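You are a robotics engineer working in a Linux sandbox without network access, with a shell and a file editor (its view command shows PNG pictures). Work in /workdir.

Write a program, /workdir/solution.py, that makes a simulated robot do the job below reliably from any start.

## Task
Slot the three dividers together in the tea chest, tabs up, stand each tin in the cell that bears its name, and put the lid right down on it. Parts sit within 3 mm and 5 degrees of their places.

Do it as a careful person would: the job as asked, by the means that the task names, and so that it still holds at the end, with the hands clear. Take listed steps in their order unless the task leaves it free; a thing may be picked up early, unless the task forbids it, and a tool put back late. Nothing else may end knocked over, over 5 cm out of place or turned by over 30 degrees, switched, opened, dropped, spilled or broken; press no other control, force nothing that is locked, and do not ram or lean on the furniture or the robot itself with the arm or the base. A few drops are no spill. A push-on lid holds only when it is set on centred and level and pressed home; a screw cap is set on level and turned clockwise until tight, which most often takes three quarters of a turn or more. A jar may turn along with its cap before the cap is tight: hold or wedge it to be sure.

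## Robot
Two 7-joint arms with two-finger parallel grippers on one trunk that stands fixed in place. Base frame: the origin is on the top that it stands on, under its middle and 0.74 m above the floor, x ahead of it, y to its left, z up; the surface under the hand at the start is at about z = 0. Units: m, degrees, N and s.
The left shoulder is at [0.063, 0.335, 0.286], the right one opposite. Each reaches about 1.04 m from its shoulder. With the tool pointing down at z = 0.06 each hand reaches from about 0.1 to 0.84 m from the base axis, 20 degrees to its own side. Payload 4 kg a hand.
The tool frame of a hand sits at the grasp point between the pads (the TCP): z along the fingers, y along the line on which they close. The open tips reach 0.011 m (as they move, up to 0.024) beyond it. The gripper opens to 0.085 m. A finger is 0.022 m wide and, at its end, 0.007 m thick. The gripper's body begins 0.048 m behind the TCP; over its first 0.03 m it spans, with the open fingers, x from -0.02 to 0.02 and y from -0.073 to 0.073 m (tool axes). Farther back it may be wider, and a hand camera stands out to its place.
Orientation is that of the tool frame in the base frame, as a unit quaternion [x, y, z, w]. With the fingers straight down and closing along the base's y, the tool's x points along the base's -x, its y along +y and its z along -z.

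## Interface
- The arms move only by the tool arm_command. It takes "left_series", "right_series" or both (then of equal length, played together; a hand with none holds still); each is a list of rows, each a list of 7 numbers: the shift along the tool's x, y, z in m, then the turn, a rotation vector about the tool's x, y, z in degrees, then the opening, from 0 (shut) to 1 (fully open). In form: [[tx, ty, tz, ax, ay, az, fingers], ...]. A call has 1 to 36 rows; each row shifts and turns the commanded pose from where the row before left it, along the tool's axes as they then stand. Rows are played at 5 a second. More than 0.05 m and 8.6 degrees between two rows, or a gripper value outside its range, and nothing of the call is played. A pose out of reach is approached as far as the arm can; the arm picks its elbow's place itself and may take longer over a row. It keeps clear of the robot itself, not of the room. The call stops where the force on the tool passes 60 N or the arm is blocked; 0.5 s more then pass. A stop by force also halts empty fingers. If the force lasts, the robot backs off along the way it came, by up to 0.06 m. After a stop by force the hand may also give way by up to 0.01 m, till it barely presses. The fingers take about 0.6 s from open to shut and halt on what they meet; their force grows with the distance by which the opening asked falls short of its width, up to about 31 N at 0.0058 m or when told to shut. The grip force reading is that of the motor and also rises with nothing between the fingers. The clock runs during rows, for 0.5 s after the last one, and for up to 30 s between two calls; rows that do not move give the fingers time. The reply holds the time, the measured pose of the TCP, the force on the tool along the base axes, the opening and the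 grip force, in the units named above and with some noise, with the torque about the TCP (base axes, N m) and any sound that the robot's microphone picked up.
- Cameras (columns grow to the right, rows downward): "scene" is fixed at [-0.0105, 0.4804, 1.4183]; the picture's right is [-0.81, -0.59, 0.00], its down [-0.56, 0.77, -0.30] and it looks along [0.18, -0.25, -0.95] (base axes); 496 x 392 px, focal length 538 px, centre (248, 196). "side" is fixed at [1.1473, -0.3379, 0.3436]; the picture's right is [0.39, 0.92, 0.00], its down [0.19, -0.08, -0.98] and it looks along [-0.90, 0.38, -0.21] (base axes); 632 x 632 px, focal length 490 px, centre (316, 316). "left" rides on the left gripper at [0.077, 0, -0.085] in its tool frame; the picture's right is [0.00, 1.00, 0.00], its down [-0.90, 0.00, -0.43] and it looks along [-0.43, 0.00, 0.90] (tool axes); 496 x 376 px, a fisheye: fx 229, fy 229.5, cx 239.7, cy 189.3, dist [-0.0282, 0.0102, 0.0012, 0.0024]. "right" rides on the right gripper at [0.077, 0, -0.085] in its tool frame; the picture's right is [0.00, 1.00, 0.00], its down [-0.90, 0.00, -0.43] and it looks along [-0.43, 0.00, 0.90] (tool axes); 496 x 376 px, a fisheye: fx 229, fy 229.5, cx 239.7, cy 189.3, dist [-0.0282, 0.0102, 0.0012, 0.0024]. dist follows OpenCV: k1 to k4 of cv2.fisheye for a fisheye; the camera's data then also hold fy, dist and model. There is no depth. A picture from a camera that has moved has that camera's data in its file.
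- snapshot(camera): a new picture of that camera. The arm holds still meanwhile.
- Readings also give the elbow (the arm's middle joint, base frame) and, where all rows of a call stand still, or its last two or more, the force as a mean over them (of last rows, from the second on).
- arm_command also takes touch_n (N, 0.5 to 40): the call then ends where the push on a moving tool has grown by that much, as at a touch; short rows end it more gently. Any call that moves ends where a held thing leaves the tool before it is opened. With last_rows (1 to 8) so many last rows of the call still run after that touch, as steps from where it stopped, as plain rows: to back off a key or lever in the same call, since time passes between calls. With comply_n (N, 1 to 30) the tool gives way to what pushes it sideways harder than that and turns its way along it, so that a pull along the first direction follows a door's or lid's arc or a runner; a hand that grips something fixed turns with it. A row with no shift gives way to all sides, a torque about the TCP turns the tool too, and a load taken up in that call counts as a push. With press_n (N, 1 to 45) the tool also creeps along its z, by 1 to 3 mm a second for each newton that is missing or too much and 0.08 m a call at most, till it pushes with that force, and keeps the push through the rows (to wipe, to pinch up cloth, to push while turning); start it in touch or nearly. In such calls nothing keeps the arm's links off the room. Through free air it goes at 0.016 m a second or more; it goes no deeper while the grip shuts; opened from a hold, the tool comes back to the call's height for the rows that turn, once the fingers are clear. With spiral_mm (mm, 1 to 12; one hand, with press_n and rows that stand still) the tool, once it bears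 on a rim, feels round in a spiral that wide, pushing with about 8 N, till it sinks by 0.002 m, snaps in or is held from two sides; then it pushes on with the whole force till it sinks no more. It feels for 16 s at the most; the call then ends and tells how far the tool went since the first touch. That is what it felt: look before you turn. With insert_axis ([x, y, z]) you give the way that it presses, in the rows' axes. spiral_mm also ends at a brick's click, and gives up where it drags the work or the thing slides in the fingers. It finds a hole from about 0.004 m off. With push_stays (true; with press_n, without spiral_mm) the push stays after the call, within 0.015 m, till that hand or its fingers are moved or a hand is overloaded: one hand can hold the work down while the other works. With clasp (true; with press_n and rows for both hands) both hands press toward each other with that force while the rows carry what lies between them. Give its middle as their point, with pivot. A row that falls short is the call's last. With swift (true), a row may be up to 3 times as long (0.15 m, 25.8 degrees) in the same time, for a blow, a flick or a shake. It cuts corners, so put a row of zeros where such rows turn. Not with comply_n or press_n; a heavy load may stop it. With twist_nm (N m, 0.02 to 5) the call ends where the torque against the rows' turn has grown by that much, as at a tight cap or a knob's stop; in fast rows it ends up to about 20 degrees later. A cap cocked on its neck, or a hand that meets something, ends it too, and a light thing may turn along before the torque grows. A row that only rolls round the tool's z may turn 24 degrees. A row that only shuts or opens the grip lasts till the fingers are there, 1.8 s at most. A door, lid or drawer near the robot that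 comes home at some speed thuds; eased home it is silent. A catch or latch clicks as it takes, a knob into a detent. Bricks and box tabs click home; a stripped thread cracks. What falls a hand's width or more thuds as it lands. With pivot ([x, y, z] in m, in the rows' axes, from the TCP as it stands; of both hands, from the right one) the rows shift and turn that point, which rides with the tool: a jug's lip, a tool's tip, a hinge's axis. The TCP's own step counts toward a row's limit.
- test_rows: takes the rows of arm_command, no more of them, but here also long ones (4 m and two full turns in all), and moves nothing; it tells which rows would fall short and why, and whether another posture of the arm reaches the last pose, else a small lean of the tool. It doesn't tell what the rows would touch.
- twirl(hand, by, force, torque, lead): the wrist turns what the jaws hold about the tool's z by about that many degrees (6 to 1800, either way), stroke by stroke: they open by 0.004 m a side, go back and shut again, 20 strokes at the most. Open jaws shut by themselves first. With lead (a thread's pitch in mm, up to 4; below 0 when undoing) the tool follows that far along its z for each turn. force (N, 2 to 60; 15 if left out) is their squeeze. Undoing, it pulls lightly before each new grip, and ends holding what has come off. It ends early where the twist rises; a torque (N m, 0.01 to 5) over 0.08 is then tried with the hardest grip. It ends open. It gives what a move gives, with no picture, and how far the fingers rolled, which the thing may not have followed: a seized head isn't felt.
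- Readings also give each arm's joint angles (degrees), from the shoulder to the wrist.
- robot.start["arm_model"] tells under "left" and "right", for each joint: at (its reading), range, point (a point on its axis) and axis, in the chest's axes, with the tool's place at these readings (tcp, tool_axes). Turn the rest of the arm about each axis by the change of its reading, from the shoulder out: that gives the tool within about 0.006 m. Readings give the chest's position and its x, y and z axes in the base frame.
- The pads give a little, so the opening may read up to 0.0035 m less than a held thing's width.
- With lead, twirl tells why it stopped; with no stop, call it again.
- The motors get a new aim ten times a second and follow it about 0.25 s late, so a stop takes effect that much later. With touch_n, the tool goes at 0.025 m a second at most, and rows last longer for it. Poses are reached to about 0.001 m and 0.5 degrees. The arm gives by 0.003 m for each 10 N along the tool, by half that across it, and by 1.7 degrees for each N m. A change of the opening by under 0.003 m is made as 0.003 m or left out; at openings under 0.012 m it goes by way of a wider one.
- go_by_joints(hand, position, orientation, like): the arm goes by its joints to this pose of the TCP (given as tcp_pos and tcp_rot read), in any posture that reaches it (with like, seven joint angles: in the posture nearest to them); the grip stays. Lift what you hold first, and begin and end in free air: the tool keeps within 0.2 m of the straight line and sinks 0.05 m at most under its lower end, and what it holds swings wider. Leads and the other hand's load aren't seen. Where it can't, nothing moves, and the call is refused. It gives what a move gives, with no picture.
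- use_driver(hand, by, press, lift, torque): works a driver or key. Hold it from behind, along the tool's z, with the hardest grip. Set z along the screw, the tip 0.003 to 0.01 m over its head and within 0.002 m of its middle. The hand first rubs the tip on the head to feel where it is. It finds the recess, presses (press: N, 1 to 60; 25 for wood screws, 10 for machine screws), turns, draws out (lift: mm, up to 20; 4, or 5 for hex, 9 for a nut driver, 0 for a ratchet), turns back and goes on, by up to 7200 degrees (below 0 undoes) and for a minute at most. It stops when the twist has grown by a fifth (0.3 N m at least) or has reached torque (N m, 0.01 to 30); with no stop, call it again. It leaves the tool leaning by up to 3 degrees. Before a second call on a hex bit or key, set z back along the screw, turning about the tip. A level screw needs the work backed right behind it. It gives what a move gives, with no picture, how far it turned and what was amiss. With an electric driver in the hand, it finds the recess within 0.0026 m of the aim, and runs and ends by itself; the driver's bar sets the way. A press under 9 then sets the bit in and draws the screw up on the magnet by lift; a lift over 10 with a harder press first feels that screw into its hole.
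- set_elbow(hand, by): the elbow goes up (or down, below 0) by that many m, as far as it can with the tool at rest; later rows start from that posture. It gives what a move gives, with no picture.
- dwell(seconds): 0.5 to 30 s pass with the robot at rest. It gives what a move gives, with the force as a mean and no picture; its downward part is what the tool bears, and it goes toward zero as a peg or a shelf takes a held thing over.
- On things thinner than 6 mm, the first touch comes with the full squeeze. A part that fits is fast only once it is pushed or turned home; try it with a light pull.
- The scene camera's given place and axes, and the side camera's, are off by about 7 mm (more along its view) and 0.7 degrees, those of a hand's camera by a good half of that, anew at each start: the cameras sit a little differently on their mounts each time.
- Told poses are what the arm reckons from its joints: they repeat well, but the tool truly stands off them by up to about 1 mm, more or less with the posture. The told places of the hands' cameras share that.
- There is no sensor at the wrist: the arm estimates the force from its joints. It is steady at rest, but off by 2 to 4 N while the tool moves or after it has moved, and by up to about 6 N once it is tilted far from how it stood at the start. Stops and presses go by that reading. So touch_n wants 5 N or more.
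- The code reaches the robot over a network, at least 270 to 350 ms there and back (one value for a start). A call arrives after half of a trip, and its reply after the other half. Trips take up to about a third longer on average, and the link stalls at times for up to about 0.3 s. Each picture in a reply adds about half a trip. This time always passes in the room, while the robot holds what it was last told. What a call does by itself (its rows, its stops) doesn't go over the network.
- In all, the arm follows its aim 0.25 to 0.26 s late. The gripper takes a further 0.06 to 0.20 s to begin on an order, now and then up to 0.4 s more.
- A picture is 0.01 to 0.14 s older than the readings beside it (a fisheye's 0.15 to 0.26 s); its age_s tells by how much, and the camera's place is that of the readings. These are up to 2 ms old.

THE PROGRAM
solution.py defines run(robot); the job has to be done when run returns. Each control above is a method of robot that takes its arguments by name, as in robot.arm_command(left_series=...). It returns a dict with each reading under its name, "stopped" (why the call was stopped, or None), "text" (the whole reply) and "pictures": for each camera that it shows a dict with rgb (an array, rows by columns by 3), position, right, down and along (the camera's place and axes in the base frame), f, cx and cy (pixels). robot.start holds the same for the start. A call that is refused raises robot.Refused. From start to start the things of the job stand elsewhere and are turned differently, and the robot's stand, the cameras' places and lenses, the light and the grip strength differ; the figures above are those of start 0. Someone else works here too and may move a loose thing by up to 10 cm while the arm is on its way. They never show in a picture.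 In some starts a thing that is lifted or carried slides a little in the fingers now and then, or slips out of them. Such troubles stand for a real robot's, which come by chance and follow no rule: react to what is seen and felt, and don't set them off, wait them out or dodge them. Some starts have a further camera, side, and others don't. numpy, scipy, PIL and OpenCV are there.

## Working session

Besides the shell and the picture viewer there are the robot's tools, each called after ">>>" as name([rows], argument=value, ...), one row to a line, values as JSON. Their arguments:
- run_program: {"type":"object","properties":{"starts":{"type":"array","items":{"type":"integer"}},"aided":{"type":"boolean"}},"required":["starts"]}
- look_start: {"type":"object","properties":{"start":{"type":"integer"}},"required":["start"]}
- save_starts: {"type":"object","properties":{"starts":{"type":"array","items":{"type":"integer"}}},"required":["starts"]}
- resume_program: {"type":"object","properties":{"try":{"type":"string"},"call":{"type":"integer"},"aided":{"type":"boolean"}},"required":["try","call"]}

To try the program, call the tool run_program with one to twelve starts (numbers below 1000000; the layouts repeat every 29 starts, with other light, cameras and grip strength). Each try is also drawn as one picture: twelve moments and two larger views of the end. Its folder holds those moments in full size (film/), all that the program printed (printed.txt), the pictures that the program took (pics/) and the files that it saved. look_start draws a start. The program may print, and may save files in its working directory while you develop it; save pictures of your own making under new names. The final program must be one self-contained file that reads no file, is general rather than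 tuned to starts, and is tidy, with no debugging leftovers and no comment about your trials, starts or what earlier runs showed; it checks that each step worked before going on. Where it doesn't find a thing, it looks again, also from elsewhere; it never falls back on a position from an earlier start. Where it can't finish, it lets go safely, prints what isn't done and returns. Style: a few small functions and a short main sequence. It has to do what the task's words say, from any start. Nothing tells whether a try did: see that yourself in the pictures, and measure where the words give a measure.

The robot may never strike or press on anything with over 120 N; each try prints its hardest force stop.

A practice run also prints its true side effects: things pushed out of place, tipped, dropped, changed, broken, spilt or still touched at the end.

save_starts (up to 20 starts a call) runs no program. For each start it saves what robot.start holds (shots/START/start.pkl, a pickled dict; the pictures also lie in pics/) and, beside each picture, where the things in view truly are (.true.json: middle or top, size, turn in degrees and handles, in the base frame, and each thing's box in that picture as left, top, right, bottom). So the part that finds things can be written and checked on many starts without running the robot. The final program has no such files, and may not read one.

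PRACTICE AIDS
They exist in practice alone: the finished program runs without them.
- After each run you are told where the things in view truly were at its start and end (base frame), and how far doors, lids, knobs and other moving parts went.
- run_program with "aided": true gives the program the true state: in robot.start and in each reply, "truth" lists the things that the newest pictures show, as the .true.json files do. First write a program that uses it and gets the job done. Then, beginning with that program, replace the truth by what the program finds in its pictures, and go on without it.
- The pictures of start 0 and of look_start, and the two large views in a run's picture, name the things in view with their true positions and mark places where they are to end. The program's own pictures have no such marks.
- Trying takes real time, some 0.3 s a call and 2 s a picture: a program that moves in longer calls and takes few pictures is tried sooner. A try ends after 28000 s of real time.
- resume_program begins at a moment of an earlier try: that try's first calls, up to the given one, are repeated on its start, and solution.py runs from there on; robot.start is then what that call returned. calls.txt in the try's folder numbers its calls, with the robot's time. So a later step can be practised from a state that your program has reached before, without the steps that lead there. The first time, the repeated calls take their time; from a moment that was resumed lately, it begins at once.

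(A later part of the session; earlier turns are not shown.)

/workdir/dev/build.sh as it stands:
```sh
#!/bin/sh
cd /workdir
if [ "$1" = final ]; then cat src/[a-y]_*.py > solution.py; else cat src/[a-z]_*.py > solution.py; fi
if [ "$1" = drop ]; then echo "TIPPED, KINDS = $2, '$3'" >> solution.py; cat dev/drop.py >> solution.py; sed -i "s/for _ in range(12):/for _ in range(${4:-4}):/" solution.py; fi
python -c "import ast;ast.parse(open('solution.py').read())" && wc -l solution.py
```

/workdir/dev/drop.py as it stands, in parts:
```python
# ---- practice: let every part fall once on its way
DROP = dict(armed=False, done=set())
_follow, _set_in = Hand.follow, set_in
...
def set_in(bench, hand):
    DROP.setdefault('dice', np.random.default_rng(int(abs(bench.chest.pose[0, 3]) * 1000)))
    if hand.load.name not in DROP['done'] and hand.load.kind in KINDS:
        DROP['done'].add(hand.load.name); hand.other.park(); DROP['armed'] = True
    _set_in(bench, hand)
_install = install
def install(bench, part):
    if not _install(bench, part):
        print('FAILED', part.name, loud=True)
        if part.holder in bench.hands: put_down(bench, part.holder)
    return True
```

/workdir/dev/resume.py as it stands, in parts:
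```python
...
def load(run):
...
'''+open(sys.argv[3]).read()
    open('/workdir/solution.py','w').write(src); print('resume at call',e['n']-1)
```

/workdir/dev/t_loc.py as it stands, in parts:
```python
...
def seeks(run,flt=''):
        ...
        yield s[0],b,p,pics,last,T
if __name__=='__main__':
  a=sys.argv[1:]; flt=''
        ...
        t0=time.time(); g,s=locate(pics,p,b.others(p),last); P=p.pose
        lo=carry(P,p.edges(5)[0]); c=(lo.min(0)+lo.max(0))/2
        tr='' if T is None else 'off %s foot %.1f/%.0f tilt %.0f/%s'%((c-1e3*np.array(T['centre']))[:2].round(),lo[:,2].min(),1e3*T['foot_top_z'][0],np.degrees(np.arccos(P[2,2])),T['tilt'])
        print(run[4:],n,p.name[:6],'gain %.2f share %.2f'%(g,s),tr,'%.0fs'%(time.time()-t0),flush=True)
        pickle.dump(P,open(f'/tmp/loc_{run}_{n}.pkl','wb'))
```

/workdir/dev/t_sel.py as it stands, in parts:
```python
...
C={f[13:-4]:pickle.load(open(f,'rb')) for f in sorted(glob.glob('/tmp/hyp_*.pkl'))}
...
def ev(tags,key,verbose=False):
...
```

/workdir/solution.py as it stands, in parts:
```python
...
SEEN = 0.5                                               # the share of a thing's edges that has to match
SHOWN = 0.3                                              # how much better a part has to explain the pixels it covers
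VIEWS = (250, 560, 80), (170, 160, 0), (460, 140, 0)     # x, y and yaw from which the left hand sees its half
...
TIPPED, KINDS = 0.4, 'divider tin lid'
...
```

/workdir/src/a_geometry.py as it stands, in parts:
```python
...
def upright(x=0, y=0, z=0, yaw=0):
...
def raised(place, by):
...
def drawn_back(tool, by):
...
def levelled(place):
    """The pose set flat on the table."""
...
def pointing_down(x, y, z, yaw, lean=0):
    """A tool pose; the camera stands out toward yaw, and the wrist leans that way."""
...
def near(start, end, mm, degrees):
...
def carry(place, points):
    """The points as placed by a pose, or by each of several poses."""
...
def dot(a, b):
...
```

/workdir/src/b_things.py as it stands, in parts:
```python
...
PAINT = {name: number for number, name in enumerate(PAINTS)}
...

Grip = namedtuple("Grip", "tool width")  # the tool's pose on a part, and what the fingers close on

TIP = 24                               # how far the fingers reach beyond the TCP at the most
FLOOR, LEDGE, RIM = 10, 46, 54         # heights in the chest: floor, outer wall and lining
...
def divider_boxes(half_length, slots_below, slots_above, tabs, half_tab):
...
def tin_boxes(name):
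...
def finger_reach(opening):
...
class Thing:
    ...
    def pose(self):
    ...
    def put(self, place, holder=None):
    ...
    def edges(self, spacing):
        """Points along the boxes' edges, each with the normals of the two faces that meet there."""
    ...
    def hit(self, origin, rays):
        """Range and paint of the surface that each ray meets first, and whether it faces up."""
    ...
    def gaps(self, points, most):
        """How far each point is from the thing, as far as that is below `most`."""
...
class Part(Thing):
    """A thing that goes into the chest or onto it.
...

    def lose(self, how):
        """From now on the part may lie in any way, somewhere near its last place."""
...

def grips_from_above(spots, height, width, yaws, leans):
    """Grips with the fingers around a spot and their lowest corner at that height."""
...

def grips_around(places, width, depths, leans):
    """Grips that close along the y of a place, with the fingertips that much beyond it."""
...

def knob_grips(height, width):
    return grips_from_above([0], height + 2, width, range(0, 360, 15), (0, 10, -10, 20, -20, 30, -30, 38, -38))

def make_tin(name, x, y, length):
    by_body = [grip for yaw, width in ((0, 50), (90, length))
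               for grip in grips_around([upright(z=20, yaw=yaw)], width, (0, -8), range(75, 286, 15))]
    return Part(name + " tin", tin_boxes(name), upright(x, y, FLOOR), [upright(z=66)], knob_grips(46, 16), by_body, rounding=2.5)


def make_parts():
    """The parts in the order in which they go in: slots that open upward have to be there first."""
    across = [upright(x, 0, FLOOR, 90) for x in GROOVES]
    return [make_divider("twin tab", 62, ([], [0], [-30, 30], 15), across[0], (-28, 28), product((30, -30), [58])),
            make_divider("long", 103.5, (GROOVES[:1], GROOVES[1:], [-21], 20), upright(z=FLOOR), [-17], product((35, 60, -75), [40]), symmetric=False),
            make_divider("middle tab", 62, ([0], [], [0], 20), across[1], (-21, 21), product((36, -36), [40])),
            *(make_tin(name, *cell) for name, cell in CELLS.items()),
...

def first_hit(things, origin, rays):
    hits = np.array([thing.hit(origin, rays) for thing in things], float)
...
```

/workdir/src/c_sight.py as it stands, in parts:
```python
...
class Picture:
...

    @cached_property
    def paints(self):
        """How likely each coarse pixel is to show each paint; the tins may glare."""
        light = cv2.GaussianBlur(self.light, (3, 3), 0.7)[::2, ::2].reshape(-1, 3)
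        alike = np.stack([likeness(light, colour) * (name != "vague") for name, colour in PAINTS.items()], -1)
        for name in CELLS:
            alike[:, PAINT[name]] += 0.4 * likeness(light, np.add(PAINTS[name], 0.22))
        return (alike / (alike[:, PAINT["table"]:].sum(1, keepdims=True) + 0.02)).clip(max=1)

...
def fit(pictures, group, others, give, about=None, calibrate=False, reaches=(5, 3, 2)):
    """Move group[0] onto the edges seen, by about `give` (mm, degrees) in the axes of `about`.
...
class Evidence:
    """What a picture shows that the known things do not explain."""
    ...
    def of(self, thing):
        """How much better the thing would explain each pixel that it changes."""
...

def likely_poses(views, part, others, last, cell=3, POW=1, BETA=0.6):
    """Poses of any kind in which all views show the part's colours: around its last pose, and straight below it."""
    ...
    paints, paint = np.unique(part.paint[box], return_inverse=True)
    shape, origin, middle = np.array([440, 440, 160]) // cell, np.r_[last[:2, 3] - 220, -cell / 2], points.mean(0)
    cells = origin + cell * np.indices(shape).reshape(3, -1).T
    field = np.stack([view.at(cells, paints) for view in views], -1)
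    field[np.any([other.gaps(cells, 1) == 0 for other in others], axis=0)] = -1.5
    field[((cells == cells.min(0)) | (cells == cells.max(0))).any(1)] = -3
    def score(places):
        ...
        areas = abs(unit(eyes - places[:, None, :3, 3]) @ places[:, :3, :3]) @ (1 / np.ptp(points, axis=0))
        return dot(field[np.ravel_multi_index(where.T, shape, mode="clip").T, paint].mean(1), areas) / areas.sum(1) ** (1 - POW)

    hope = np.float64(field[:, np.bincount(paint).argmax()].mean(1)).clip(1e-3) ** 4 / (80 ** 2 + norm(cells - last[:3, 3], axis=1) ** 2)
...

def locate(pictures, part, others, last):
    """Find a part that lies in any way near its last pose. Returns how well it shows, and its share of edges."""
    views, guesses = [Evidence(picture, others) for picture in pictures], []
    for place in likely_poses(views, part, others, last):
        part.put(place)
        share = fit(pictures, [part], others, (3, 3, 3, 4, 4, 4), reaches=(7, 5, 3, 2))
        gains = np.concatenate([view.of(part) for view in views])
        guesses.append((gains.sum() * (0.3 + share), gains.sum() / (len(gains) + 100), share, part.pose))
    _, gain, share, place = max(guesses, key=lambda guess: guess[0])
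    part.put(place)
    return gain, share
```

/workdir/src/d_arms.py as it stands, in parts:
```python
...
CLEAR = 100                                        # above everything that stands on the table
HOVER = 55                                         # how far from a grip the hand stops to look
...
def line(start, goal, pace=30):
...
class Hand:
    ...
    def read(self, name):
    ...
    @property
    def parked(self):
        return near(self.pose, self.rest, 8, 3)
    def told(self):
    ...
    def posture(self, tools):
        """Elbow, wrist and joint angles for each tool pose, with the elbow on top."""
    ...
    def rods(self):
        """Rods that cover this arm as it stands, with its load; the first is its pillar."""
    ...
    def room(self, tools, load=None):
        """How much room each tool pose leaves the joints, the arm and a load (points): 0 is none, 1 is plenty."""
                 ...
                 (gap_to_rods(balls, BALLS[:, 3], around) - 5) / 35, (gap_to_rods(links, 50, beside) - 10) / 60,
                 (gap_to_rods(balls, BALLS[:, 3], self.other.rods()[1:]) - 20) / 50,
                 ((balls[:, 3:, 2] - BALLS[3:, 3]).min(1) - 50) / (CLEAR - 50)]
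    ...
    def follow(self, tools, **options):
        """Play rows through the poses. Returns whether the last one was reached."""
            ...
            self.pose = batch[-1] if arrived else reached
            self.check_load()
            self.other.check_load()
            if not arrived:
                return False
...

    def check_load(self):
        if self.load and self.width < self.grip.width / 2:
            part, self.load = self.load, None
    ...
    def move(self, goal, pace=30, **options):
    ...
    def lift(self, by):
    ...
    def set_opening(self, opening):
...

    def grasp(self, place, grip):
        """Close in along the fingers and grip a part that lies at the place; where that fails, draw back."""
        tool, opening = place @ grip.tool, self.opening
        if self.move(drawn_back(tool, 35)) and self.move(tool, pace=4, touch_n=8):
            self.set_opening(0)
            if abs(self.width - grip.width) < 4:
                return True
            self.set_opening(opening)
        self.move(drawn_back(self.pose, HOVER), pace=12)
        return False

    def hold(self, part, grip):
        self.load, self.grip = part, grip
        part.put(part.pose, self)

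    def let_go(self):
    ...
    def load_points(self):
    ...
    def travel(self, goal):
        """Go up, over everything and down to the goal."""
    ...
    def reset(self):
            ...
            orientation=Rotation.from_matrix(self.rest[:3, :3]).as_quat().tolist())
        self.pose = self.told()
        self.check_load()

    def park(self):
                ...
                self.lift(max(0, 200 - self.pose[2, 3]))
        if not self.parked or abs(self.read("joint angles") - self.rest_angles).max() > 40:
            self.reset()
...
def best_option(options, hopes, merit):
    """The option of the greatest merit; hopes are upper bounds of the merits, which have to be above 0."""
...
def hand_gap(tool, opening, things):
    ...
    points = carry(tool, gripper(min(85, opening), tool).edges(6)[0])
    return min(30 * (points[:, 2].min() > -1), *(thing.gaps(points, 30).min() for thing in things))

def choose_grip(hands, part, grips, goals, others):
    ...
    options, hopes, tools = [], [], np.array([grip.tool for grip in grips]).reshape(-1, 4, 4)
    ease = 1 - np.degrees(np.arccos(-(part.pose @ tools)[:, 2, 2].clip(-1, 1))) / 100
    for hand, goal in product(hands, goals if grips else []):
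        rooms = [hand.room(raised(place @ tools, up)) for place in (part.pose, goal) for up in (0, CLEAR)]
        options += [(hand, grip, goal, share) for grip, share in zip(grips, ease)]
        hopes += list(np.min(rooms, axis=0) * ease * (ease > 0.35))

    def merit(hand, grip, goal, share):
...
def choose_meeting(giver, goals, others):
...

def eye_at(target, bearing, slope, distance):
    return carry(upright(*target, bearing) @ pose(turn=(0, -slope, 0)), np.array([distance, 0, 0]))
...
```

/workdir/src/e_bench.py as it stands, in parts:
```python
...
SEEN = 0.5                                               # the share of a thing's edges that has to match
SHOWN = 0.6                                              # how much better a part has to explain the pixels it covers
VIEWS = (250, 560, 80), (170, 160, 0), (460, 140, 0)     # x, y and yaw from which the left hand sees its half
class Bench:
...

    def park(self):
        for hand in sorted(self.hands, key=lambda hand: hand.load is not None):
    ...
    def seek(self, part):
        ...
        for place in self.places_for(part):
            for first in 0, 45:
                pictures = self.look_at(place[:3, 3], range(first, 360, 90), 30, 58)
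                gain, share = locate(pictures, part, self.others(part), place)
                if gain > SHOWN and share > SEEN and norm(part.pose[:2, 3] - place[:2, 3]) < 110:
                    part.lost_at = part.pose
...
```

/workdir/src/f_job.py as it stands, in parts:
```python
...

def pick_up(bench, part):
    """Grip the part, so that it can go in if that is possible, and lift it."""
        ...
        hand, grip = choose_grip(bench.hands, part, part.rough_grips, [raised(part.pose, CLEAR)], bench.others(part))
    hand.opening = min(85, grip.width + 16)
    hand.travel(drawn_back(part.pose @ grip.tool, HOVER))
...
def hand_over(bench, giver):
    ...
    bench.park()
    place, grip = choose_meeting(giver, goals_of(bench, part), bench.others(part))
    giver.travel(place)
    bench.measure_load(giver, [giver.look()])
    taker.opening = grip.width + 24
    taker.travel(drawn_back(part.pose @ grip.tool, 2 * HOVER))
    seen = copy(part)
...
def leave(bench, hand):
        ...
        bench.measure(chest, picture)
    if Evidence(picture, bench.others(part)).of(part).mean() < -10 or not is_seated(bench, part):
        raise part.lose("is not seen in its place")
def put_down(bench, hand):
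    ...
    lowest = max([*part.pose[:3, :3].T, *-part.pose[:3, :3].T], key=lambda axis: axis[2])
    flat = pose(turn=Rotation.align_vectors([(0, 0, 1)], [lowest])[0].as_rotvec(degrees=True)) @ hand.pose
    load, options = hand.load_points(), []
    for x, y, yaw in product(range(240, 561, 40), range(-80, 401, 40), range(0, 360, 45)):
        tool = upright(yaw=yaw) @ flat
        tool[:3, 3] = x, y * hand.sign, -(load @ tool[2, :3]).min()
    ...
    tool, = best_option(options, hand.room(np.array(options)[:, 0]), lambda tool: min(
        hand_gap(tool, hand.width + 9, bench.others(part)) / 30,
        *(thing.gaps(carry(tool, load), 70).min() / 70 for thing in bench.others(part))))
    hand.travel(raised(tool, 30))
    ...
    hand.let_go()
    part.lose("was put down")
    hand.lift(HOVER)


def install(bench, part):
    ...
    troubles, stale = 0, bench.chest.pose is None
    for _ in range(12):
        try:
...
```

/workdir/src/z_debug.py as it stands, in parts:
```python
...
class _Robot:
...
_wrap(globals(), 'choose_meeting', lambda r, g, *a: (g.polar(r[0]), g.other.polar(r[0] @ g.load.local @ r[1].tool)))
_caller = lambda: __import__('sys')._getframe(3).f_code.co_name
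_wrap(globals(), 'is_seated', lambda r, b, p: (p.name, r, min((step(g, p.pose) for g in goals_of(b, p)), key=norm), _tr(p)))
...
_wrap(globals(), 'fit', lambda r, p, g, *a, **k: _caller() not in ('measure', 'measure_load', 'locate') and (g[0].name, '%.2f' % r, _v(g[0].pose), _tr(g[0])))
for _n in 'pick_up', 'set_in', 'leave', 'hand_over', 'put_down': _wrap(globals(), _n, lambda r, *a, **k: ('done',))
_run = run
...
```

View /workdir/pics/m.png

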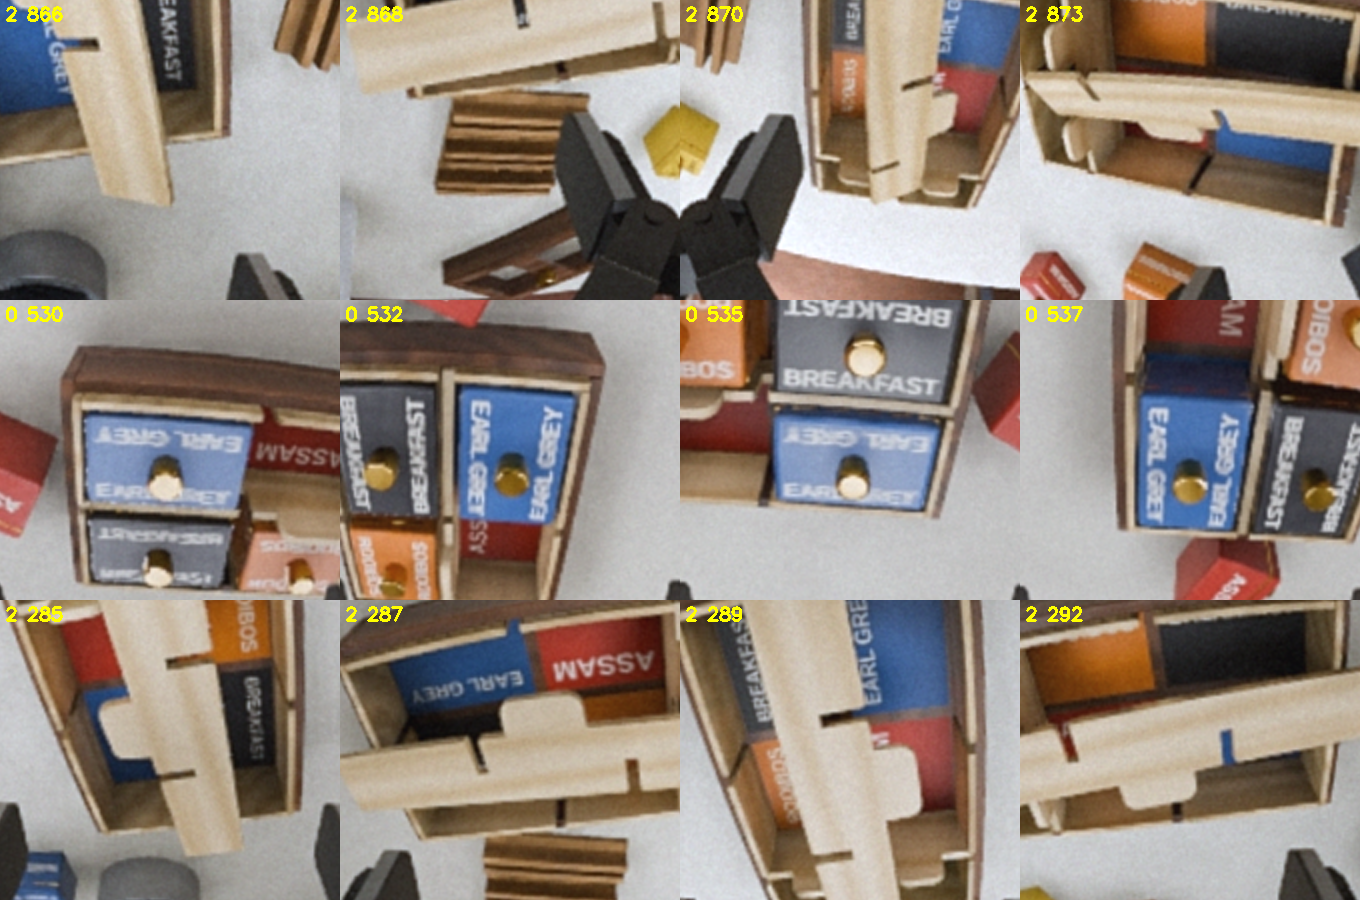

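```bash
cd /workdir; python - <<'E'
import sys; sys.path.insert(0,'dev')
from t_sel import *
del C['start0_254'],C['start2_866']
key=lambda h:h['g']*h['s']*(1-h['pen'])**3/(1+(h['d']/150)**2)
for t in ('n',),('n','x'),('a','x'):
    print(t,ev(lambda n:t,key,True))
for k,(name,T,H) in C.items():
    h=max((h for h in H if h['tag'] in 'nx'),key=key); print(name[:4],'%.1f/%.2f'%(h['g']/(h['n']+100),h['s']),end=' | ')
E
```

```text
start14_347 middle CHOSEN n 0 g6643 n2987 s0.38 pen0.04 d37 [ 2.4 -9.5 -4. ] tilt 50
      ok  a 10 g7348 n3169 s0.78 pen0.00 d33 [ 1.3 -0.1  1.1]
      ok  a 0 g7343 n3167 s0.78 pen0.00 d33 [ 1.3 -0.1  1.1]
start2_285 long d CHOSEN n 10 g7858 n3401 s0.35 pen0.00 d21 [  3.8 -26.8 -74.7] tilt 90
      ok  a 0 g14880 n6304 s0.53 pen0.00 d37 [ 2.5 -0.9 -1.3]
('n',) 31
start14_347 middle CHOSEN n 0 g6643 n2987 s0.38 pen0.04 d37 [ 2.4 -9.5 -4. ] tilt 50
      ok  a 10 g7348 n3169 s0.78 pen0.00 d33 [ 1.3 -0.1  1.1]
      ok  a 0 g7343 n3167 s0.78 pen0.00 d33 [ 1.3 -0.1  1.1]
start2_285 long d CHOSEN n 10 g7858 n3401 s0.35 pen0.00 d21 [  3.8 -26.8 -74.7] tilt 90
      ok  a 0 g14880 n6304 s0.53 pen0.00 d37 [ 2.5 -0.9 -1.3]
('n', 'x') 31
start0_530 earl g CHOSEN a 11 g2913 n2263 s0.65 pen0.00 d6 [ 1.6 -1.5 13.1] tilt 0
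      ok  n 0 g3021 n2051 s0.56 pen0.00 d3 [2.2 0.3 1.3]
      ok  x 0 g2899 n2025 s0.58 pen0.00 d3 [2.5 0.5 0.9]
start2_285 long d CHOSEN a 10 g14917 n6344 s0.58 pen0.00 d37 [ 2.3 -0.7 -7.3] tilt 90
      ok  a 0 g14880 n6304 s0.53 pen0.00 d37 [ 2.5 -0.9 -1.3]
start2_755 rooibo CHOSEN a 6 g7001 n4403 s0.27 pen0.00 d35 [ 9.3 -3.7 50.7] tilt 33
      ok  n 5 g7785 n4479 s0.59 pen0.00 d31 [1.8 1.4 0.9]
('a', 'x') 30
midd 2.2/0.60 | lemo 2.4/0.79 | rooi 2.4/0.87 | brea 1.2/0.83 | mint 1.9/0.91 | twin 1.3/0.86 | assa 2.3/0.93 | assa 2.3/0.85 | assa 2.3/0.87 | earl 1.4/0.56 | lid 2.0/0.70 | long 2.5/0.65 | long 2.4/0.53 | midd 2.2/0.38 | lemo 2.3/0.92 | rooi 2.4/0.90 | twin 0.5/0.82 | brea 1.2/0.95 | mint 0.8/0.53 | assa 2.3/0.92 | earl 2.3/0.91 | lid 2.2/0.78 | midd 2.4/0.65 | twin 1.2/0.89 | lemo 2.2/0.87 | rooi 2.0/0.79 | long 2.2/0.35 | twin 1.2/0.91 | midd 2.3/0.59 | lemo 2.5/0.90 | lemo 2.3/0.85 | lemo 2.3/0.87 | rooi 1.7/0.59 | 
```

```bash
cd /workdir; export OMP_NUM_THREADS=1 OPENBLAS_NUM_THREADS=1
cat > /tmp/ed.py <<'E'
def sub(f,a,b,n=1):
    s=open('/workdir/src/'+f).read(); assert s.count(a)>=1,(f,a); assert n!=1 or s.count(a)==1,(f,a,s.count(a)); open('/workdir/src/'+f,'w').write(s.replace(a,b))
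def span(f,a,z,b):
    s=open('/workdir/src/'+f).read(); i=s.index(a); j=s.index(z,i) if z else len(s); open('/workdir/src/'+f,'w').write(s[:i]+b+s[j:])
E
cp /tmp/ed.py dev/ed.py
python - <<'E'
exec(open('/workdir/dev/ed.py').read())
B='b_things.py'
sub(B,'''Grip = namedtuple("Grip", "tool width")  # the tool's pose on a part, and what the fingers close on
''','''# The tool's pose on a part, what the fingers close on, how much deeper they feel their way, and how good that is.
Grip = namedtuple("Grip", "tool width deeper worth", defaults=(0, 1))
''')
span(B,'def grips_around','def knob_grips','''def grips_around(places, width, leans, depth, deeper, worth=1):
    """Grips that close along the y of a place, with the fingertips that much beyond it."""
    return [Grip(drawn_back(place @ pointing_down(0, 0, 0, yaw, lean), finger_reach(width) - depth), width, deeper, worth)
            for place, yaw, lean in product(places, (0, 180), leans)]


def make_divider(name, half_length, layout, home, spots, edge_spots, **looks):
    """A divider goes in with one end low, which slides to its wall before the other end follows."""
    pitch = (0, -np.degrees(2.5 / half_length), 0)
    entry = [pose((1.6, 0, 50), pitch), pose((1.6, 0, 36), pitch), pose((-1, 0, 36), pitch), pose((-0.5, 0, 31))]
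    rough, rolls = [], np.add.outer((0, 180), (0, 20, -20, 40, -40)).ravel()
    for x in edge_spots:
        height = 58 if x in layout[2] else 40
        leaves_room = max(abs(x - spot) for spot in spots) > 50
        rough += grips_around([pose((x, 0, height / 2), (90, 0, 0))], height, rolls, -0.5, 8, 1 if leaves_room else 0.5)
        rough += grips_around([upright(x, 0, z) for z in (12, height - 12)], 5, range(0, 360, 30), 0, 5, 0.5)
    return Part(name + " divider", divider_boxes(half_length, *layout), home, entry,
                grips_from_above(spots, 30, 5, (0, 180), (0, 12, -12)), rough, **looks)


''')
span(B,'def make_tin','def make_parts','''def make_tin(name, x, y, length):
    rough = []
    for yaw, width in (0, 50), (90, length):
        rough += grips_around([upright(z=20, yaw=yaw)], width, range(75, 286, 15), -6, 14)
        rough += grips_around([upright(z=59, yaw=yaw)], 16, (60, 75, 90, -90, -75, -60), 4, 5, 0.3)
    return Part(name + " tin", tin_boxes(name), upright(x, y, FLOOR), [upright(z=66)], knob_grips(46, 16), rough, rounding=2.5)


''')
sub(B,"(-28, 28), product((30, -30), [58])","(-28, 28), (30, -30, 0, 58, -58)")
sub(B,'''upright(z=FLOOR), [-17], product((35, 60, -75), [40]), symmetric=False)''','''upright(z=FLOOR), [-17],
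                         (35, 60, -75, 90, -92, -21), symmetric=False)''')
sub(B,"(-21, 21), product((36, -36), [40])","(-21, 21), (36, -36, 52, -52, 0)")
sub(B,'''    def lose(self, how):''','''    @cached_property
    def inside(self):
        """Random points in the part, most of them near its surface, and their paints."""
        dice, sizes = np.random.default_rng(0), np.prod(self.high - self.low, axis=1) ** 0.5 * (self.paint != PAINT["vague"])
        box = dice.choice(len(sizes), 200, p=sizes / sizes.sum())
        return self.low[box] + 1 + dice.beta(0.5, 0.5, (200, 3)) * (self.high - self.low - 2)[box], self.paint[box]

    def lose(self, how):''')
sub(B,'''def first_hit(things''','''def gaps_to(things, points, most):
    return np.min([thing.gaps(points, most) for thing in things], axis=0)


def first_hit(things''')
C='c_sight.py'
span(C,'def likely_poses','    shape, origin','''def likely_poses(views, part, others, last, cell=3):
    """Poses of any kind in which all views show the part's colours: around its last pose, and straight below it."""
    dice, eyes = np.random.default_rng(0), np.array([view.eye for view in views])
    points, (paints, paint) = part.inside[0], np.unique(part.inside[1], return_inverse=True)
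''')
sub(C,"field[np.any([other.gaps(cells, 1) == 0 for other in others], axis=0)] = -1.5","field[gaps_to(others, cells, 1) == 0] = -1.5")
sub(C,"        return dot(field[np.ravel_multi_index(where.T, shape, mode=\"clip\").T, paint].mean(1), areas) / areas.sum(1) ** (1 - POW)\n",
"""        weights = areas if part.kind == "divider" else areas / areas.sum(1, keepdims=True)
        return dot(field[np.ravel_multi_index(where.T, shape, mode="clip").T, paint].mean(1), weights)
""")
span(C,'def locate',None,'''def locate(pictures, part, others, last):
    """Find a part that lies in any way near its last pose. Returns how well it shows, and its share of edges."""
    views, guesses = [Evidence(picture, others) for picture in pictures], []
    for place in raised(levelled(last), 6), *likely_poses(views, part, others, last):
        part.put(place)
        share = fit(pictures, [part], others, (3, 3, 3, 4, 4, 4), reaches=(7, 5, 3, 2))
        gains, points = np.concatenate([view.of(part) for view in views]), carry(part.pose, part.inside[0])
        in_the_open = np.mean((gaps_to(others, points, 1) > 0) & (points[:, 2] > -2))
        merit = gains.sum() * share * in_the_open ** 3 / (150 ** 2 + norm(part.pose[:2, 3] - last[:2, 3]) ** 2)
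        guesses.append((merit, gains.sum() / (len(gains) + 300), share, part.pose))
    _, gain, share, place = max(guesses, key=lambda guess: guess[0])
    part.put(place)
    return gain, share


''')
sub('e_bench.py',"SHOWN = 0.6 ","SHOWN = 0.3 ")
D='d_arms.py'
sub(D,"self.other.rods()[1:]) - 20) / 50","self.other.rods()[1:]) - 30) / 50")
sub(D,'''            self.check_load()
            self.other.check_load()
''','''            self.check()
            self.other.check()
''')
sub(D,'''    def check_load(self):
''','''    def check(self):
        """Notice when the hand has been pushed away, or has lost its load."""
        if not near(self.pose, self.told(), 6, 3):
            self.pose = self.told()
''')
sub(D,'''        self.pose = self.told()
        self.check_load()
''','''        self.pose = self.told()
        self.check()
''')
span(D,'    def grasp','    def hold','''    def grasp(self, place, grip):
        """Close in along the fingers and grip a part that lies at the place; where that fails, draw back."""
        tool, opening = place @ grip.tool, self.opening
        way = [drawn_back(tool, by) for by in (35, 0, -grip.deeper)]
        if self.move(way[0]) and not self.follow(line(*way[:2], 4) + line(*way[1:], 1.5), touch_n=8):
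            self.move(drawn_back(self.pose, finger_reach(grip.width) - finger_reach(opening) + 0.5))
        if (inv(tool) @ self.pose)[2, 3] > -5:
            self.set_opening(0)
            if abs(self.width - grip.width) < 4:
                return True
            self.set_opening(opening)
        self.move(drawn_back(self.pose, HOVER), pace=12)
        return False

''')
span(D,'    def park','        if not self.parked or abs','''    def room_to_park(self):
        return -1 if self.parked else self.way(self.pose, self.rest, self.load_points())[0]

    def park(self):
        if not self.parked:
            if self.other.room_to_park() > self.room_to_park() + 0.2:
                self.other.park()
            try:
                self.travel(self.rest)
            except Blocked:
                self.lift(max(0, 200 - self.pose[2, 3]))
''')
sub(D,"return min(30 * (points[:, 2].min() > -1), *(thing.gaps(points, 30).min() for thing in things))","return gaps_to(things, points, 30).min() * (points[:, 2].min() > -1)")
sub(D,'''        options += [(hand, grip, goal, share) for grip, share in zip(grips, ease)]
        hopes += list(np.min(rooms, axis=0) * ease * (ease > 0.35))
''','''        options += [(hand, grip, goal, share) for grip, share in zip(grips, worth)]
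        hopes += list(np.min(rooms, axis=0) * worth)
''')
sub(D,'''.clip(-1, 1))) / 100
''','''.clip(-1, 1))) / 100
    worth = ease * (ease > 0.35) * [grip.worth for grip in grips]
''')
sub(D,'''def eye_at(''','''def choose_drag(hands, part, others):
    """The hand, its pose on a low spot of the part, and the shift that leaves the part the most room."""
    points, middle = carry(part.pose, part.inside[0]), part.inside[0].mean(0)
    shifts = [upright(yaw=bearing)[:3, 0] * length for bearing, length in product(range(0, 360, 30), (15, 30, 50))]
    overlap = np.mean(gaps_to(others, points, 1) == 0)
    worths = [gaps_to(others, (points + shift) * (1, 1, 0) + (0, 0, 15), 50).mean() / 50
              * all(np.mean(gaps_to(others, points + share * shift, 1) == 0) < overlap + 0.02 for share in (0.3, 0.6, 1))
              for shift in shifts]
    options, hopes = [], []
    for hand, spot, yaw in product(hands, carry(part.pose, middle + 0.6 * (part.inside[0][:15] - middle)), range(0, 360, 45)):
        top = 200 - part.hit(spot * (1, 1, 0) + (0, 0, 200), np.array([(0, 0, -1)]))[0][0]
        tool = pointing_down(*spot[:2], max(top, 0) + TIP, yaw)
        worth = hand.room(tool[None])[0] * np.isfinite(top) / (1 + max(top, 0) / 40 + norm(spot - points.mean(0)) / 200)
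        options += [(hand, tool, shift, worth * share) for shift, share in zip(shifts, worths)]
        hopes += [worth * share for share in worths]
    return best_option(options, hopes, lambda hand, tool, shift, worth: worth * min(
        hand_gap(pose(share * shift) @ tool, 0, others) / 6 for share in (0, 0.5, 1)))[:3]


def eye_at(''')
F='f_job.py'
span(F,'def pick_up','    hand.opening = min(85','''def drag(bench, part):
    """Press the shut fingers on a part that has no room for a grip, and drag it clear."""
    hand, tool, shift = choose_drag(bench.hands, part, bench.others(part))
    hand.opening = 0
    hand.travel(raised(tool, 25))
    if not hand.move(raised(tool, -12), pace=2, touch_n=6):
        hand.move(pose(shift) @ hand.pose, pace=3, press_n=7)
    hand.lift(HOVER)


def pick_up(bench, part):
    """Grip the part, so that it can go in if that is possible, and lift it."""
    if part.pose is None:
        bench.seek(part)
    bench.park()
    for grips, goals in (part.grips, goals_of(bench, part)), (part.rough_grips, [raised(part.pose, CLEAR)]):
        with suppress(Blocked):
            hand, grip = choose_grip(bench.hands, part, grips, goals, bench.others(part))
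            break
    else:
        drag(bench, part)
        raise part.lose("had to be dragged clear")
''')
sub(F,'''    place, grip = choose_meeting(giver, goals_of(bench, part), bench.others(part))
''','''    try:
        place, grip = choose_meeting(giver, goals_of(bench, part), bench.others(part))
    except Blocked:
        raise put_down(bench, giver) from None
''')
sub(F,".of(part).mean() < -10 or",".of(part).sum() < 0 or")
sub(F,''' @ hand.pose
    load, options''',''' @ hand.pose
    if hand.grip.width < 10 and lowest @ part.pose[:3, 2] < 0.5:
        flat = flat @ pose(turn=(20, 0, 0))    # on an end or its tabs, a divider is to fall over
    load, options''')
sub(F,"product(range(240, 561, 40), range(-80, 401, 40), range(0, 360, 45))","product(range(200, 481, 40), range(-120, 321, 40), range(0, 360, 45))")
sub(F,'''hand_gap(tool, hand.width + 9, bench.others(part)) / 30,
        *(thing.gaps(carry(tool, load), 70).min() / 70 for thing in bench.others(part))))''','''hand_gap(tool, hand.width + 9, bench.others(part)) / 30, gaps_to(bench.others(part), carry(tool, load), 70).min() / 70))''')
sub(F,'''    part.lose("was put down")
    hand.lift(HOVER)
''','''    lost = part.lose("was put down")
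    hand.lift(HOVER)
    return lost
''')
sub(F,"range(12)","range(16)")
sub('z_debug.py',"'hand_over', 'put_down':","'hand_over', 'put_down', 'drag':")
sub('z_debug.py',"_caller = lambda","_wrap(globals(), 'choose_drag', lambda r, hands, part, *a: (part.name, r[0].side, r[1][:3, 3], r[2]))\n_caller = lambda")
E
sed -i 's/range(12)/range(16)/' dev/build.sh
cat dev/t_rough.py | head -40; cd dev; (python t_loc.py 012_start0 012_start1 > /tmp/h0.txt 2>&1 &  python t_loc.py 012_start2 012_start14 > /tmp/h1.txt 2>&1; wait); cat /tmp/h0.txt /tmp/h1.txt | cut -c1-100
```

```text
exec(open('/workdir/dev/lib.py').read())
import glob
for f in sorted(glob.glob('/workdir/src/[a-y]_*.py')): pass
L=load('011_start14'); K=sorted(L); b,by=restore(L[K[14]])
for h in b.hands:
    h.pose=h.rest; h.reading=dict(h.reading); h.reading[h.side+'_elbow']=h.posture(h.rest[None])[0][0]/1000
rng=np.random.default_rng(1)
for trial in range(int(sys.argv[1])):
    p=b.parts[trial%9]; P,hold=p.pose,p.holder
    while True:
        x,y,yaw=rng.uniform(200,580),rng.uniform(-400,400),rng.uniform(0,360)
        T=upright(x,y,0,yaw)@(pose((0,20,2.5),(90,0,0)) if p.kind=='divider' else pose((0,23,25),(90,0,0)))
        p.put(T)
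        if min(t.gap(carry(T,p.edges(10)[0])) for t in b.others(p))>10: break
    t0=time.time(); msg=''
    try:
        try: h,g=choose_grip(b.hands,p,p.grips,goals_of(b,p),b.others(p)); msg='good'
        except Blocked: h,g=choose_grip(b.hands,p,p.rough_grips,[raised(p.pose,CLEAR)],b.others(p))
        msg+=' %s w%d %s %.1fs'%(h.side,g.width,h.polar(T@g.tool).round(),time.time()-t0)
        if not msg.startswith('good'):
            h.load,h.grip=p,g; p.holder,p.local=h,inv(g.tool); t0=time.time()
            h.reading[h.side+'_width']=g.width/1000
            pl,g2=choose_meeting(h,goals_of(b,p),b.others(p)); T2=pl@p.local@g2.tool
            msg+=' | giver %s q %s taker %s q %s gap %.0f %.1fs'%(h.polar(pl).round(),h.posture(pl[None])[2][0].round(),h.other.polar(T2).round(),h.other.posture(T2[None])[2][0].round(),hand_gap(T2,g2.width+24,[gripper(g.width+9,pl)]),time.time()-t0)
    except Blocked as e: msg+=' BLOCKED'
    print(p.name[:6],round(x),round(y),round(yaw),re.sub(r'\s+',' ',msg) if (re:=__import__('re')) else 0,flush=True)
    for h in b.hands: h.load=None; h.reading[h.side+'_width']=.085
    p.put(P,hold)
Traceback (most recent call last):
  File "/workdir/dev/t_loc.py", line 23, in <module>
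    for n,b,p,pics,last,T in seeks(run,flt):
                             ~~~~~^^^^^^^^^
  File "/workdir/dev/t_loc.py", line 9, in seeks
    s=s[:4]; b,by=restore(L[s[0]]); p=by[name]; pics=[picture(L[k],b) for k in s]
                  ~~~~~~~^^^^^^^^^
  File "<string>", line 32, in restore
  File "/workdir/src/e_bench.py", line 12, in __init__
    self.robot, self.hands = robot, (Hand(robot, "left"), Hand(robot, "right"))
                                     ~~~~^^^^^^^^^^^^^^^
  File "/workdir/src/d_arms.py", line 40, in __init__
    self.rest_angles = self.posture(self.rest[None])[2][0]
                       ^^^^^^^^^^^^
AttributeError: 'Hand' object has no attribute 'posture'
Traceback (most recent call last):
  File "/workdir/dev/t_loc.py", line 23, in <module>
    for n,b,p,pics,last,T in seeks(run,flt):
                             ~~~~~^^^^^^^^^
  File "/workdir/dev/t_loc.py", line 9, in seeks
    s=s[:4]; b,by=restore(L[s[0]]); p=by[name]; pics=[picture(L[k],b) for k in s]
                  ~~~~~~~^^^^^^^^^
  File "<string>", line 32, in restore
  File "/workdir/src/e_bench.py", line 12, in __init__
    self.robot, self.hands = robot, (Hand(robot, "left"), Hand(robot, "right"))
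                                     ~~~~^^^^^^^^^^^^^^^
  File "/workdir/src/d_arms.py", line 40, in __init__
    self.rest_angles = self.posture(self.rest[None])[2][0]
                       ^^^^^^^^^^^^
AttributeError: 'Hand' object has no attribute 'posture'
```

```bash
cd /workdir; python - <<'E'
exec(open('/workdir/dev/ed.py').read())
D='d_arms.py'
old=open('solution.py').read(); i=old.index('    def parked'); j=old.index('        if not self.parked or abs',i)
span(D,'    def room_to_park','        if not self.parked or abs',old[i:j])
sub(D,"self.other.rods()[1:]) - 20) / 50","self.other.rods()[1:]) - 30) / 50")
sub(D,'''            self.check_load()
            self.other.check_load()
''','''            self.check()
            self.other.check()
''')
sub(D,'''    def check_load(self):
''','''    def check(self):
        """Notice when the hand has been pushed away, or has lost its load."""
        if not near(self.pose, self.told(), 6, 3):
            self.pose = self.told()
''')
sub(D,'''        self.pose = self.told()
        self.check_load()
''','''        self.pose = self.told()
        self.check()
''')
span(D,'    def grasp','    def hold','''    def grasp(self, place, grip):
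        """Close in along the fingers and grip a part that lies at the place; where that fails, draw back."""
        tool, opening = place @ grip.tool, self.opening
        way = [drawn_back(tool, by) for by in (35, 0, -grip.deeper)]
        if self.move(way[0]) and not self.follow(line(*way[:2], 4) + line(*way[1:], 1.5), touch_n=8):
            self.move(drawn_back(self.pose, finger_reach(grip.width) - finger_reach(opening) + 0.5))
        if (inv(tool) @ self.pose)[2, 3] > -5:
            self.set_opening(0)
            if abs(self.width - grip.width) < 4:
                return True
            self.set_opening(opening)
        self.move(drawn_back(self.pose, HOVER), pace=12)
        return False

''')
span(D,'    def park(self)','        if not self.parked or abs','''    def room_to_park(self):
        return -np.inf if self.parked else self.way(self.pose, self.rest, self.load_points())[0]

    def park(self):
        if not self.parked:
            if self.other.room_to_park() > self.room_to_park() + 0.2:
                self.other.park()
            try:
                self.travel(self.rest)
            except Blocked:
                self.lift(max(0, 200 - self.pose[2, 3]))
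''')
E
sed -n '33,60p;95,125p' src/d_arms.py; grep -n "def " src/d_arms.py | tr -s ' ' | cut -d'(' -f1 | tr '\n' ' '
```

```text
class Hand:
    def __init__(self, robot, side):
        self.robot, self.side, self.reading = robot, side, robot.start
        foot = np.multiply(robot.start["arm_model"][side]["point"][0], (1, 1, 0))
        self.shoulder = 1000 * (foot + robot.start["chest position"])
        self.sign = np.sign(self.shoulder[1])
        self.rest = pointing_down(400, 500 * self.sign, 270, 25 * self.sign)
        self.rest_angles = self.posture(self.rest[None])[2][0]
        self.pose, self.opening, self.mount = self.told(), 85, np.eye(4)
        self.other = self.load = self.grip = self.load_picture = self.calibrated = None

    def read(self, name):
        return np.array(self.reading[f"{self.side}_{name}"])

    @property
    def width(self):
        return 1000 * self.read("width")

    @property
    def parked(self):
        return near(self.pose, self.rest, 8, 3)

    def told(self):
        return pose(1000 * self.read("tcp_pos"), Rotation.from_quat(self.read("tcp_rot")).as_rotvec(degrees=True))

    def posture(self, tools):
        """Elbow, wrist and joint angles for each tool pose, with the elbow on top."""
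        def corner(a, b, opposite):
                 ((balls[:, 3:, 2] - BALLS[3:, 3]).min(1) - 50) / (CLEAR - 50)]
        if load is not None:
            rooms.append(gap_to_rods(carry(tools, load), 0, around) / 20)
        return np.min(rooms, axis=0).clip(max=1)

    def polar(self, tool):
        """A tool pose as the wrist's range and heading, the TCP's height, and the hand's yaw from there and tilt."""
        x, y, _ = tool[:3, 3] - WRIST * tool[:3, 2] - self.shoulder
        heading, yaw = np.degrees(np.arctan2([y, tool[0, 1]], [x, -tool[1, 1]]))
        return np.r_[np.hypot(x, y), heading, tool[2, 3], wrap(yaw - heading), step(pointing_down(0, 0, 0, yaw), tool)[3:]]

    def arc(self, start, goal, bulge, shares):
        """Tool poses on a swing about the shoulder, on which the wrist never winds up."""
        tools, first, last = [], self.polar(start), self.polar(goal)
        for share in shares:
            far, heading, height, yaw, *tilt = first + share * (last - first)
            tool = pointing_down(0, 0, height, heading + yaw) @ pose(turn=tilt)
            outward = upright(yaw=heading)[:2, 0] * (far + bulge * np.sin(np.pi * share))
            tool[:2, 3] = self.shoulder[:2] + outward + WRIST * tool[:2, 2]
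            tools.append(tool)
        return np.array(tools)

    def way(self, start, goal, load=None):
        """The room on the best way over everything from start to goal, and its (start, goal, bulge)."""
        points = np.array([(0, 0, TIP + 6)]) if load is None else load
        ends = [raised(end, max(0, CLEAR - carry(end, points)[:, 2].min())) for end in (start, goal)]
        best = -np.inf, None
        for bulge in (0, 60, -60, 130, 200):
            rooms = self.room(self.arc(*ends, bulge, np.linspace(0, 1, 17)), load)
            room = rooms[1:-1].min()
            if room > best[0]:
12:def gap_to_rods 20:def eased 27:def line 34: def __init__ 44: def read 48: def width 52: def parked 55: def told 58: def posture 60: def corner 73: def rods 83: def room 100: def polar 106: def arc 117: def way 131: def follow 147: def check 155: def move 158: def lift 161: def set_opening 165: def grasp 179: def hold 183: def let_go 187: def load_points 190: def travel 202: def reset 210: def room_to_park 213: def park 226: def look 232:def best_option 246:def hand_gap 252:def choose_grip 262: def merit 273:def choose_meeting 288: def merit 297:def choose_drag 316:def eye_at 320:def choose_view 
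```

```bash
cd /workdir/dev; export OMP_NUM_THREADS=1 OPENBLAS_NUM_THREADS=1; sed -i "s/lo=carry(P,p.edges(5)\[0\]); c=(lo.min(0)+lo.max(0))\/2/lo=carry(P,p.edges(5)[0]); c=carry(P,(p.low.min(0)+p.high.max(0))\/2)/" t_loc.py; (python t_loc.py 012_start0 012_start1 > /tmp/h0.txt 2>&1 &  python t_loc.py 012_start2 012_start14 > /tmp/h1.txt 2>&1; wait); cat /tmp/h0.txt /tmp/h1.txt | cut -c6-100
```

```text
0 45 twin t gain 1.16 share 0.86 off [1. 0.] foot 8.6/10 tilt 20/20 11s
0 85 long d gain 2.43 share 0.64 off [ 0. -1.] foot 5.5/5 tilt 68/68 10s
0 143 middle gain 2.04 share 0.67 off [ 3. -1.] foot -1.0/-1 tilt 65/61 13s
0 212 lemon  gain 2.21 share 0.79 off [1. 0.] foot -1.5/0 tilt 1/0 10s
0 254 rooibo gain 0.03 share 0.50 off [-246. -215.] foot 65.0/0 tilt 118/90 9s
0 304 rooibo gain 2.28 share 0.87 off [ 1. -1.] foot -1.6/0 tilt 91/90 12s
0 354 breakf gain 1.19 share 0.83 off [ 1. -0.] foot -1.7/0 tilt 1/0 11s
0 391 mint t gain 1.77 share 0.91 off [ 1. -1.] foot -1.8/0 tilt 1/0 10s
0 469 assam  gain 2.23 share 0.93 off [ 1. -0.] foot -1.2/0 tilt 90/90 12s
0 486 assam  gain 2.21 share 0.86 off [1. 0.] foot -1.7/0 tilt 90/90 12s
0 502 assam  gain 2.19 share 0.87 off [1. 0.] foot -1.4/0 tilt 90/90 11s
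0 530 earl g gain 1.29 share 0.77 off [3. 2.] foot 9.7/10 tilt 2/0 11s
0 566 lid gain 1.99 share 0.70 off [ 0. -1.] foot -1.1/0 tilt 0/0 18s
1 47 twin t gain 1.11 share 0.89 off [-0.  0.] foot 9.2/10 tilt 20/20 11s
1 407 middle gain 2.28 share 0.63 off [-1. -0.] foot 16.3/18 tilt 77/80 11s
1 480 lemon  gain 2.07 share 0.86 off [1. 1.] foot -0.1/0 tilt 1/0 10s
1 660 rooibo gain 1.90 share 0.79 off [1. 1.] foot -1.1/0 tilt 2/0 9s
2 47 twin t gain 1.07 share 0.91 off [-1. -1.] foot 10.0/10 tilt 0/0 10s
2 285 long d gain 2.25 share 0.59 off [-2. -1.] foot 50.2/51 tilt 83/90 11s
2 520 middle gain 2.18 share 0.59 off [-1. -2.] foot 20.4/22 tilt 93/90 14s
2 642 lemon  gain 2.29 share 0.90 off [ 0. -1.] foot -0.5/0 tilt 1/0 10s
2 660 lemon  gain 2.17 share 0.84 off [ 1. -1.] foot -1.1/0 tilt 91/90 11s
2 678 lemon  gain 2.18 share 0.87 off [ 0. -1.] foot -0.9/0 tilt 91/90 11s
2 755 rooibo gain 1.63 share 0.58 off [-1. -2.] foot 42.5/41 tilt 34/33 12s
2 866 breakf gain 2.29 share 0.31 off [  0. -23.] foot -7.1/-11 tilt 126/133 9s
14 47 twin t gain 0.45 share 0.82 off [1. 0.] foot 5.5/6 tilt 0/0 9s
14 269 long d gain 2.34 share 0.55 off [0. 1.] foot -1.9/-1 tilt 61/61 11s
14 347 middle gain 2.12 share 0.78 off [1. 0.] foot 15.9/16 tilt 51/50 13s
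14 388 lemon  gain 2.14 share 0.92 off [0. 1.] foot -0.6/0 tilt 0/0 10s
14 429 rooibo gain 2.29 share 0.90 off [1. 1.] foot -1.1/0 tilt 91/90 10s
14 477 breakf gain 1.13 share 0.96 off [1. 1.] foot -0.5/0 tilt 0/0 11s
14 513 mint t gain 0.67 share 0.47 off [ 2. -0.] foot 16.0/10 tilt 1/0 10s
14 619 assam  gain 2.20 share 0.92 off [1. 1.] foot -1.2/0 tilt 90/90 11s
14 671 earl g gain 2.24 share 0.91 off [1. 1.] foot -0.7/0 tilt 0/0 11s
14 707 lid gain 2.18 share 0.78 off [ 1. -0.] foot -1.2/0 tilt 0/0 16s
```

```bash
cd /workdir; python - <<'E'
exec(open('/workdir/dev/ed.py').read())
sub('e_bench.py','''            for first in 0, 45:
''','''            for first, enough in (0, SEEN), (45, 0.7 * SEEN):
''')
sub('e_bench.py',"if gain > SHOWN and share > SEEN and","if gain > SHOWN and share > enough and")
E
cat > dev/t_grip.py <<'E'
exec(open('/workdir/dev/t_loc.py').read().split("if __name__")[0])
import re
def plan(b,p):
    for h in b.hands:
        h.pose=h.rest; h.load=None; h.reading=dict(h.reading); h.reading[h.side+'_elbow']=h.posture(h.rest[None])[0][0]/1000; h.reading[h.side+'_width']=.085
    t0=time.time(); T=p.pose; o=b.others(p)
    try:
        try: h,g=choose_grip(b.hands,p,p.grips,goals_of(b,p),o); return 'regular'
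        except Blocked: h,g=choose_grip(b.hands,p,p.rough_grips,[raised(p.pose,CLEAR)],o)
        msg='%s w%d worth%.1f at %s tilt %.0f gap %.1f %.0fs'%(h.side[0],g.width,g.worth,carry(g.tool,np.array([0,0,finger_reach(g.width)])).round(),np.degrees(np.arccos(-(T@g.tool)[2,2])),hand_gap(T@g.tool,g.width+16,o+[p]),time.time()-t0)
        h.load,h.grip=p,g; p.holder,p.local=h,inv(g.tool); t0=time.time(); h.reading[h.side+'_width']=g.width/1000
        try: pl,g2=choose_meeting(h,goals_of(b,p),o); msg+=' meet ok %.0fs'%(time.time()-t0)
        except Blocked: msg+=' NO MEETING'
        h.load=None; p.put(T)
    except Blocked:
        try: h,tool,shift=choose_drag(b.hands,p,o); msg='DRAG %s %s by %s %.0fs'%(h.side[0],carry(inv(T),carry(tool,np.array([0,0,TIP]))).round(),shift.round(),time.time()-t0)
        except Blocked: msg='STUCK'
    return re.sub(r'\s+',' ',msg)
if __name__=='__main__':
  for run in sys.argv[2:]:
    for n,b,p,pics,last,T in seeks(run,sys.argv[1]):
        p.put(pickle.load(open(f'/tmp/loc_{run}_{n}.pkl','rb'))); print(run[9:],n,p.name[:6],plan(b,p),flush=True)
E
cd dev; export OMP_NUM_THREADS=1 OPENBLAS_NUM_THREADS=1; (python t_grip.py "" 012_start0 012_start1 > /tmp/h0.txt 2>&1 &  python t_grip.py "" 012_start2 012_start14 > /tmp/h1.txt 2>&1; wait); cat /tmp/h0.txt /tmp/h1.txt | grep -v regular
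```

```text
0 85 long d l w40 worth1.0 at [60. 0. 20.] tilt 23 gap 7.2 0s meet ok 1s
0 143 middle DRAG l [18. -3. 30.] by [50. 0. 0.] 2s
0 254 rooibo STUCK
0 304 rooibo l w62 worth1.0 at [-0. -6. 20.] tilt 1 gap 8.0 0s meet ok 9s
0 469 assam  r w62 worth1.0 at [-0. -6. 20.] tilt 0 gap 0.9 0s meet ok 9s
0 486 assam  r w62 worth1.0 at [-0. -6. 20.] tilt 0 gap 1.0 0s meet ok 11s
0 502 assam  r w62 worth1.0 at [ 0. 6. 20.] tilt 0 gap 1.1 0s meet ok 12s
1 407 middle DRAG r [37. -3. 13.] by [-43. 25. 0.] 1s
2 285 long d l w40 worth1.0 at [35. 0. 20.] tilt 9 gap 8.0 0s meet ok 1s
2 520 middle l w40 worth1.0 at [-36. -0. 20.] tilt 3 gap 5.0 0s meet ok 1s
2 660 lemon  l w50 worth1.0 at [-6. -0. 20.] tilt 1 gap 8.0 0s meet ok 11s
2 678 lemon  l w50 worth1.0 at [ 6. -0. 20.] tilt 1 gap 8.0 0s meet ok 10s
2 866 breakf r w76 worth1.0 at [ 0. 3. 15.] tilt 43 gap 4.5 0s meet ok 11s
14 269 long d DRAG l [-1. -3. 35.] by [43. 25. 0.] 1s
14 429 rooibo r w62 worth1.0 at [ 0. 6. 20.] tilt 1 gap 8.0 0s meet ok 10s
14 619 assam  l w62 worth1.0 at [-0. -6. 20.] tilt 0 gap 8.0 0s meet ok 11s
```

```bash
cd /workdir; python - <<'E'
s=open('dev/drop.py').read()
s=s.replace("done=set()","done=[]").replace("if hand.load.name not in DROP['done'] and","if DROP['done'].count(hand.load.name) < 2 and").replace("DROP['done'].add(","DROP['done'].append(")
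s=s.replace("""def install(bench, part):
    if not _install(bench, part):
        print('FAILED', part.name, loud=True)
        if part.holder in bench.hands: put_down(bench, part.holder)
    return True""","""def install(bench, part):
    return part.kind in KINDS + ' divider' and _install(bench, part)""")
open('dev/drop.py','w').write(s)
E
dev/build.sh drop 0 divider 10
```

```text
1486 solution.py
```

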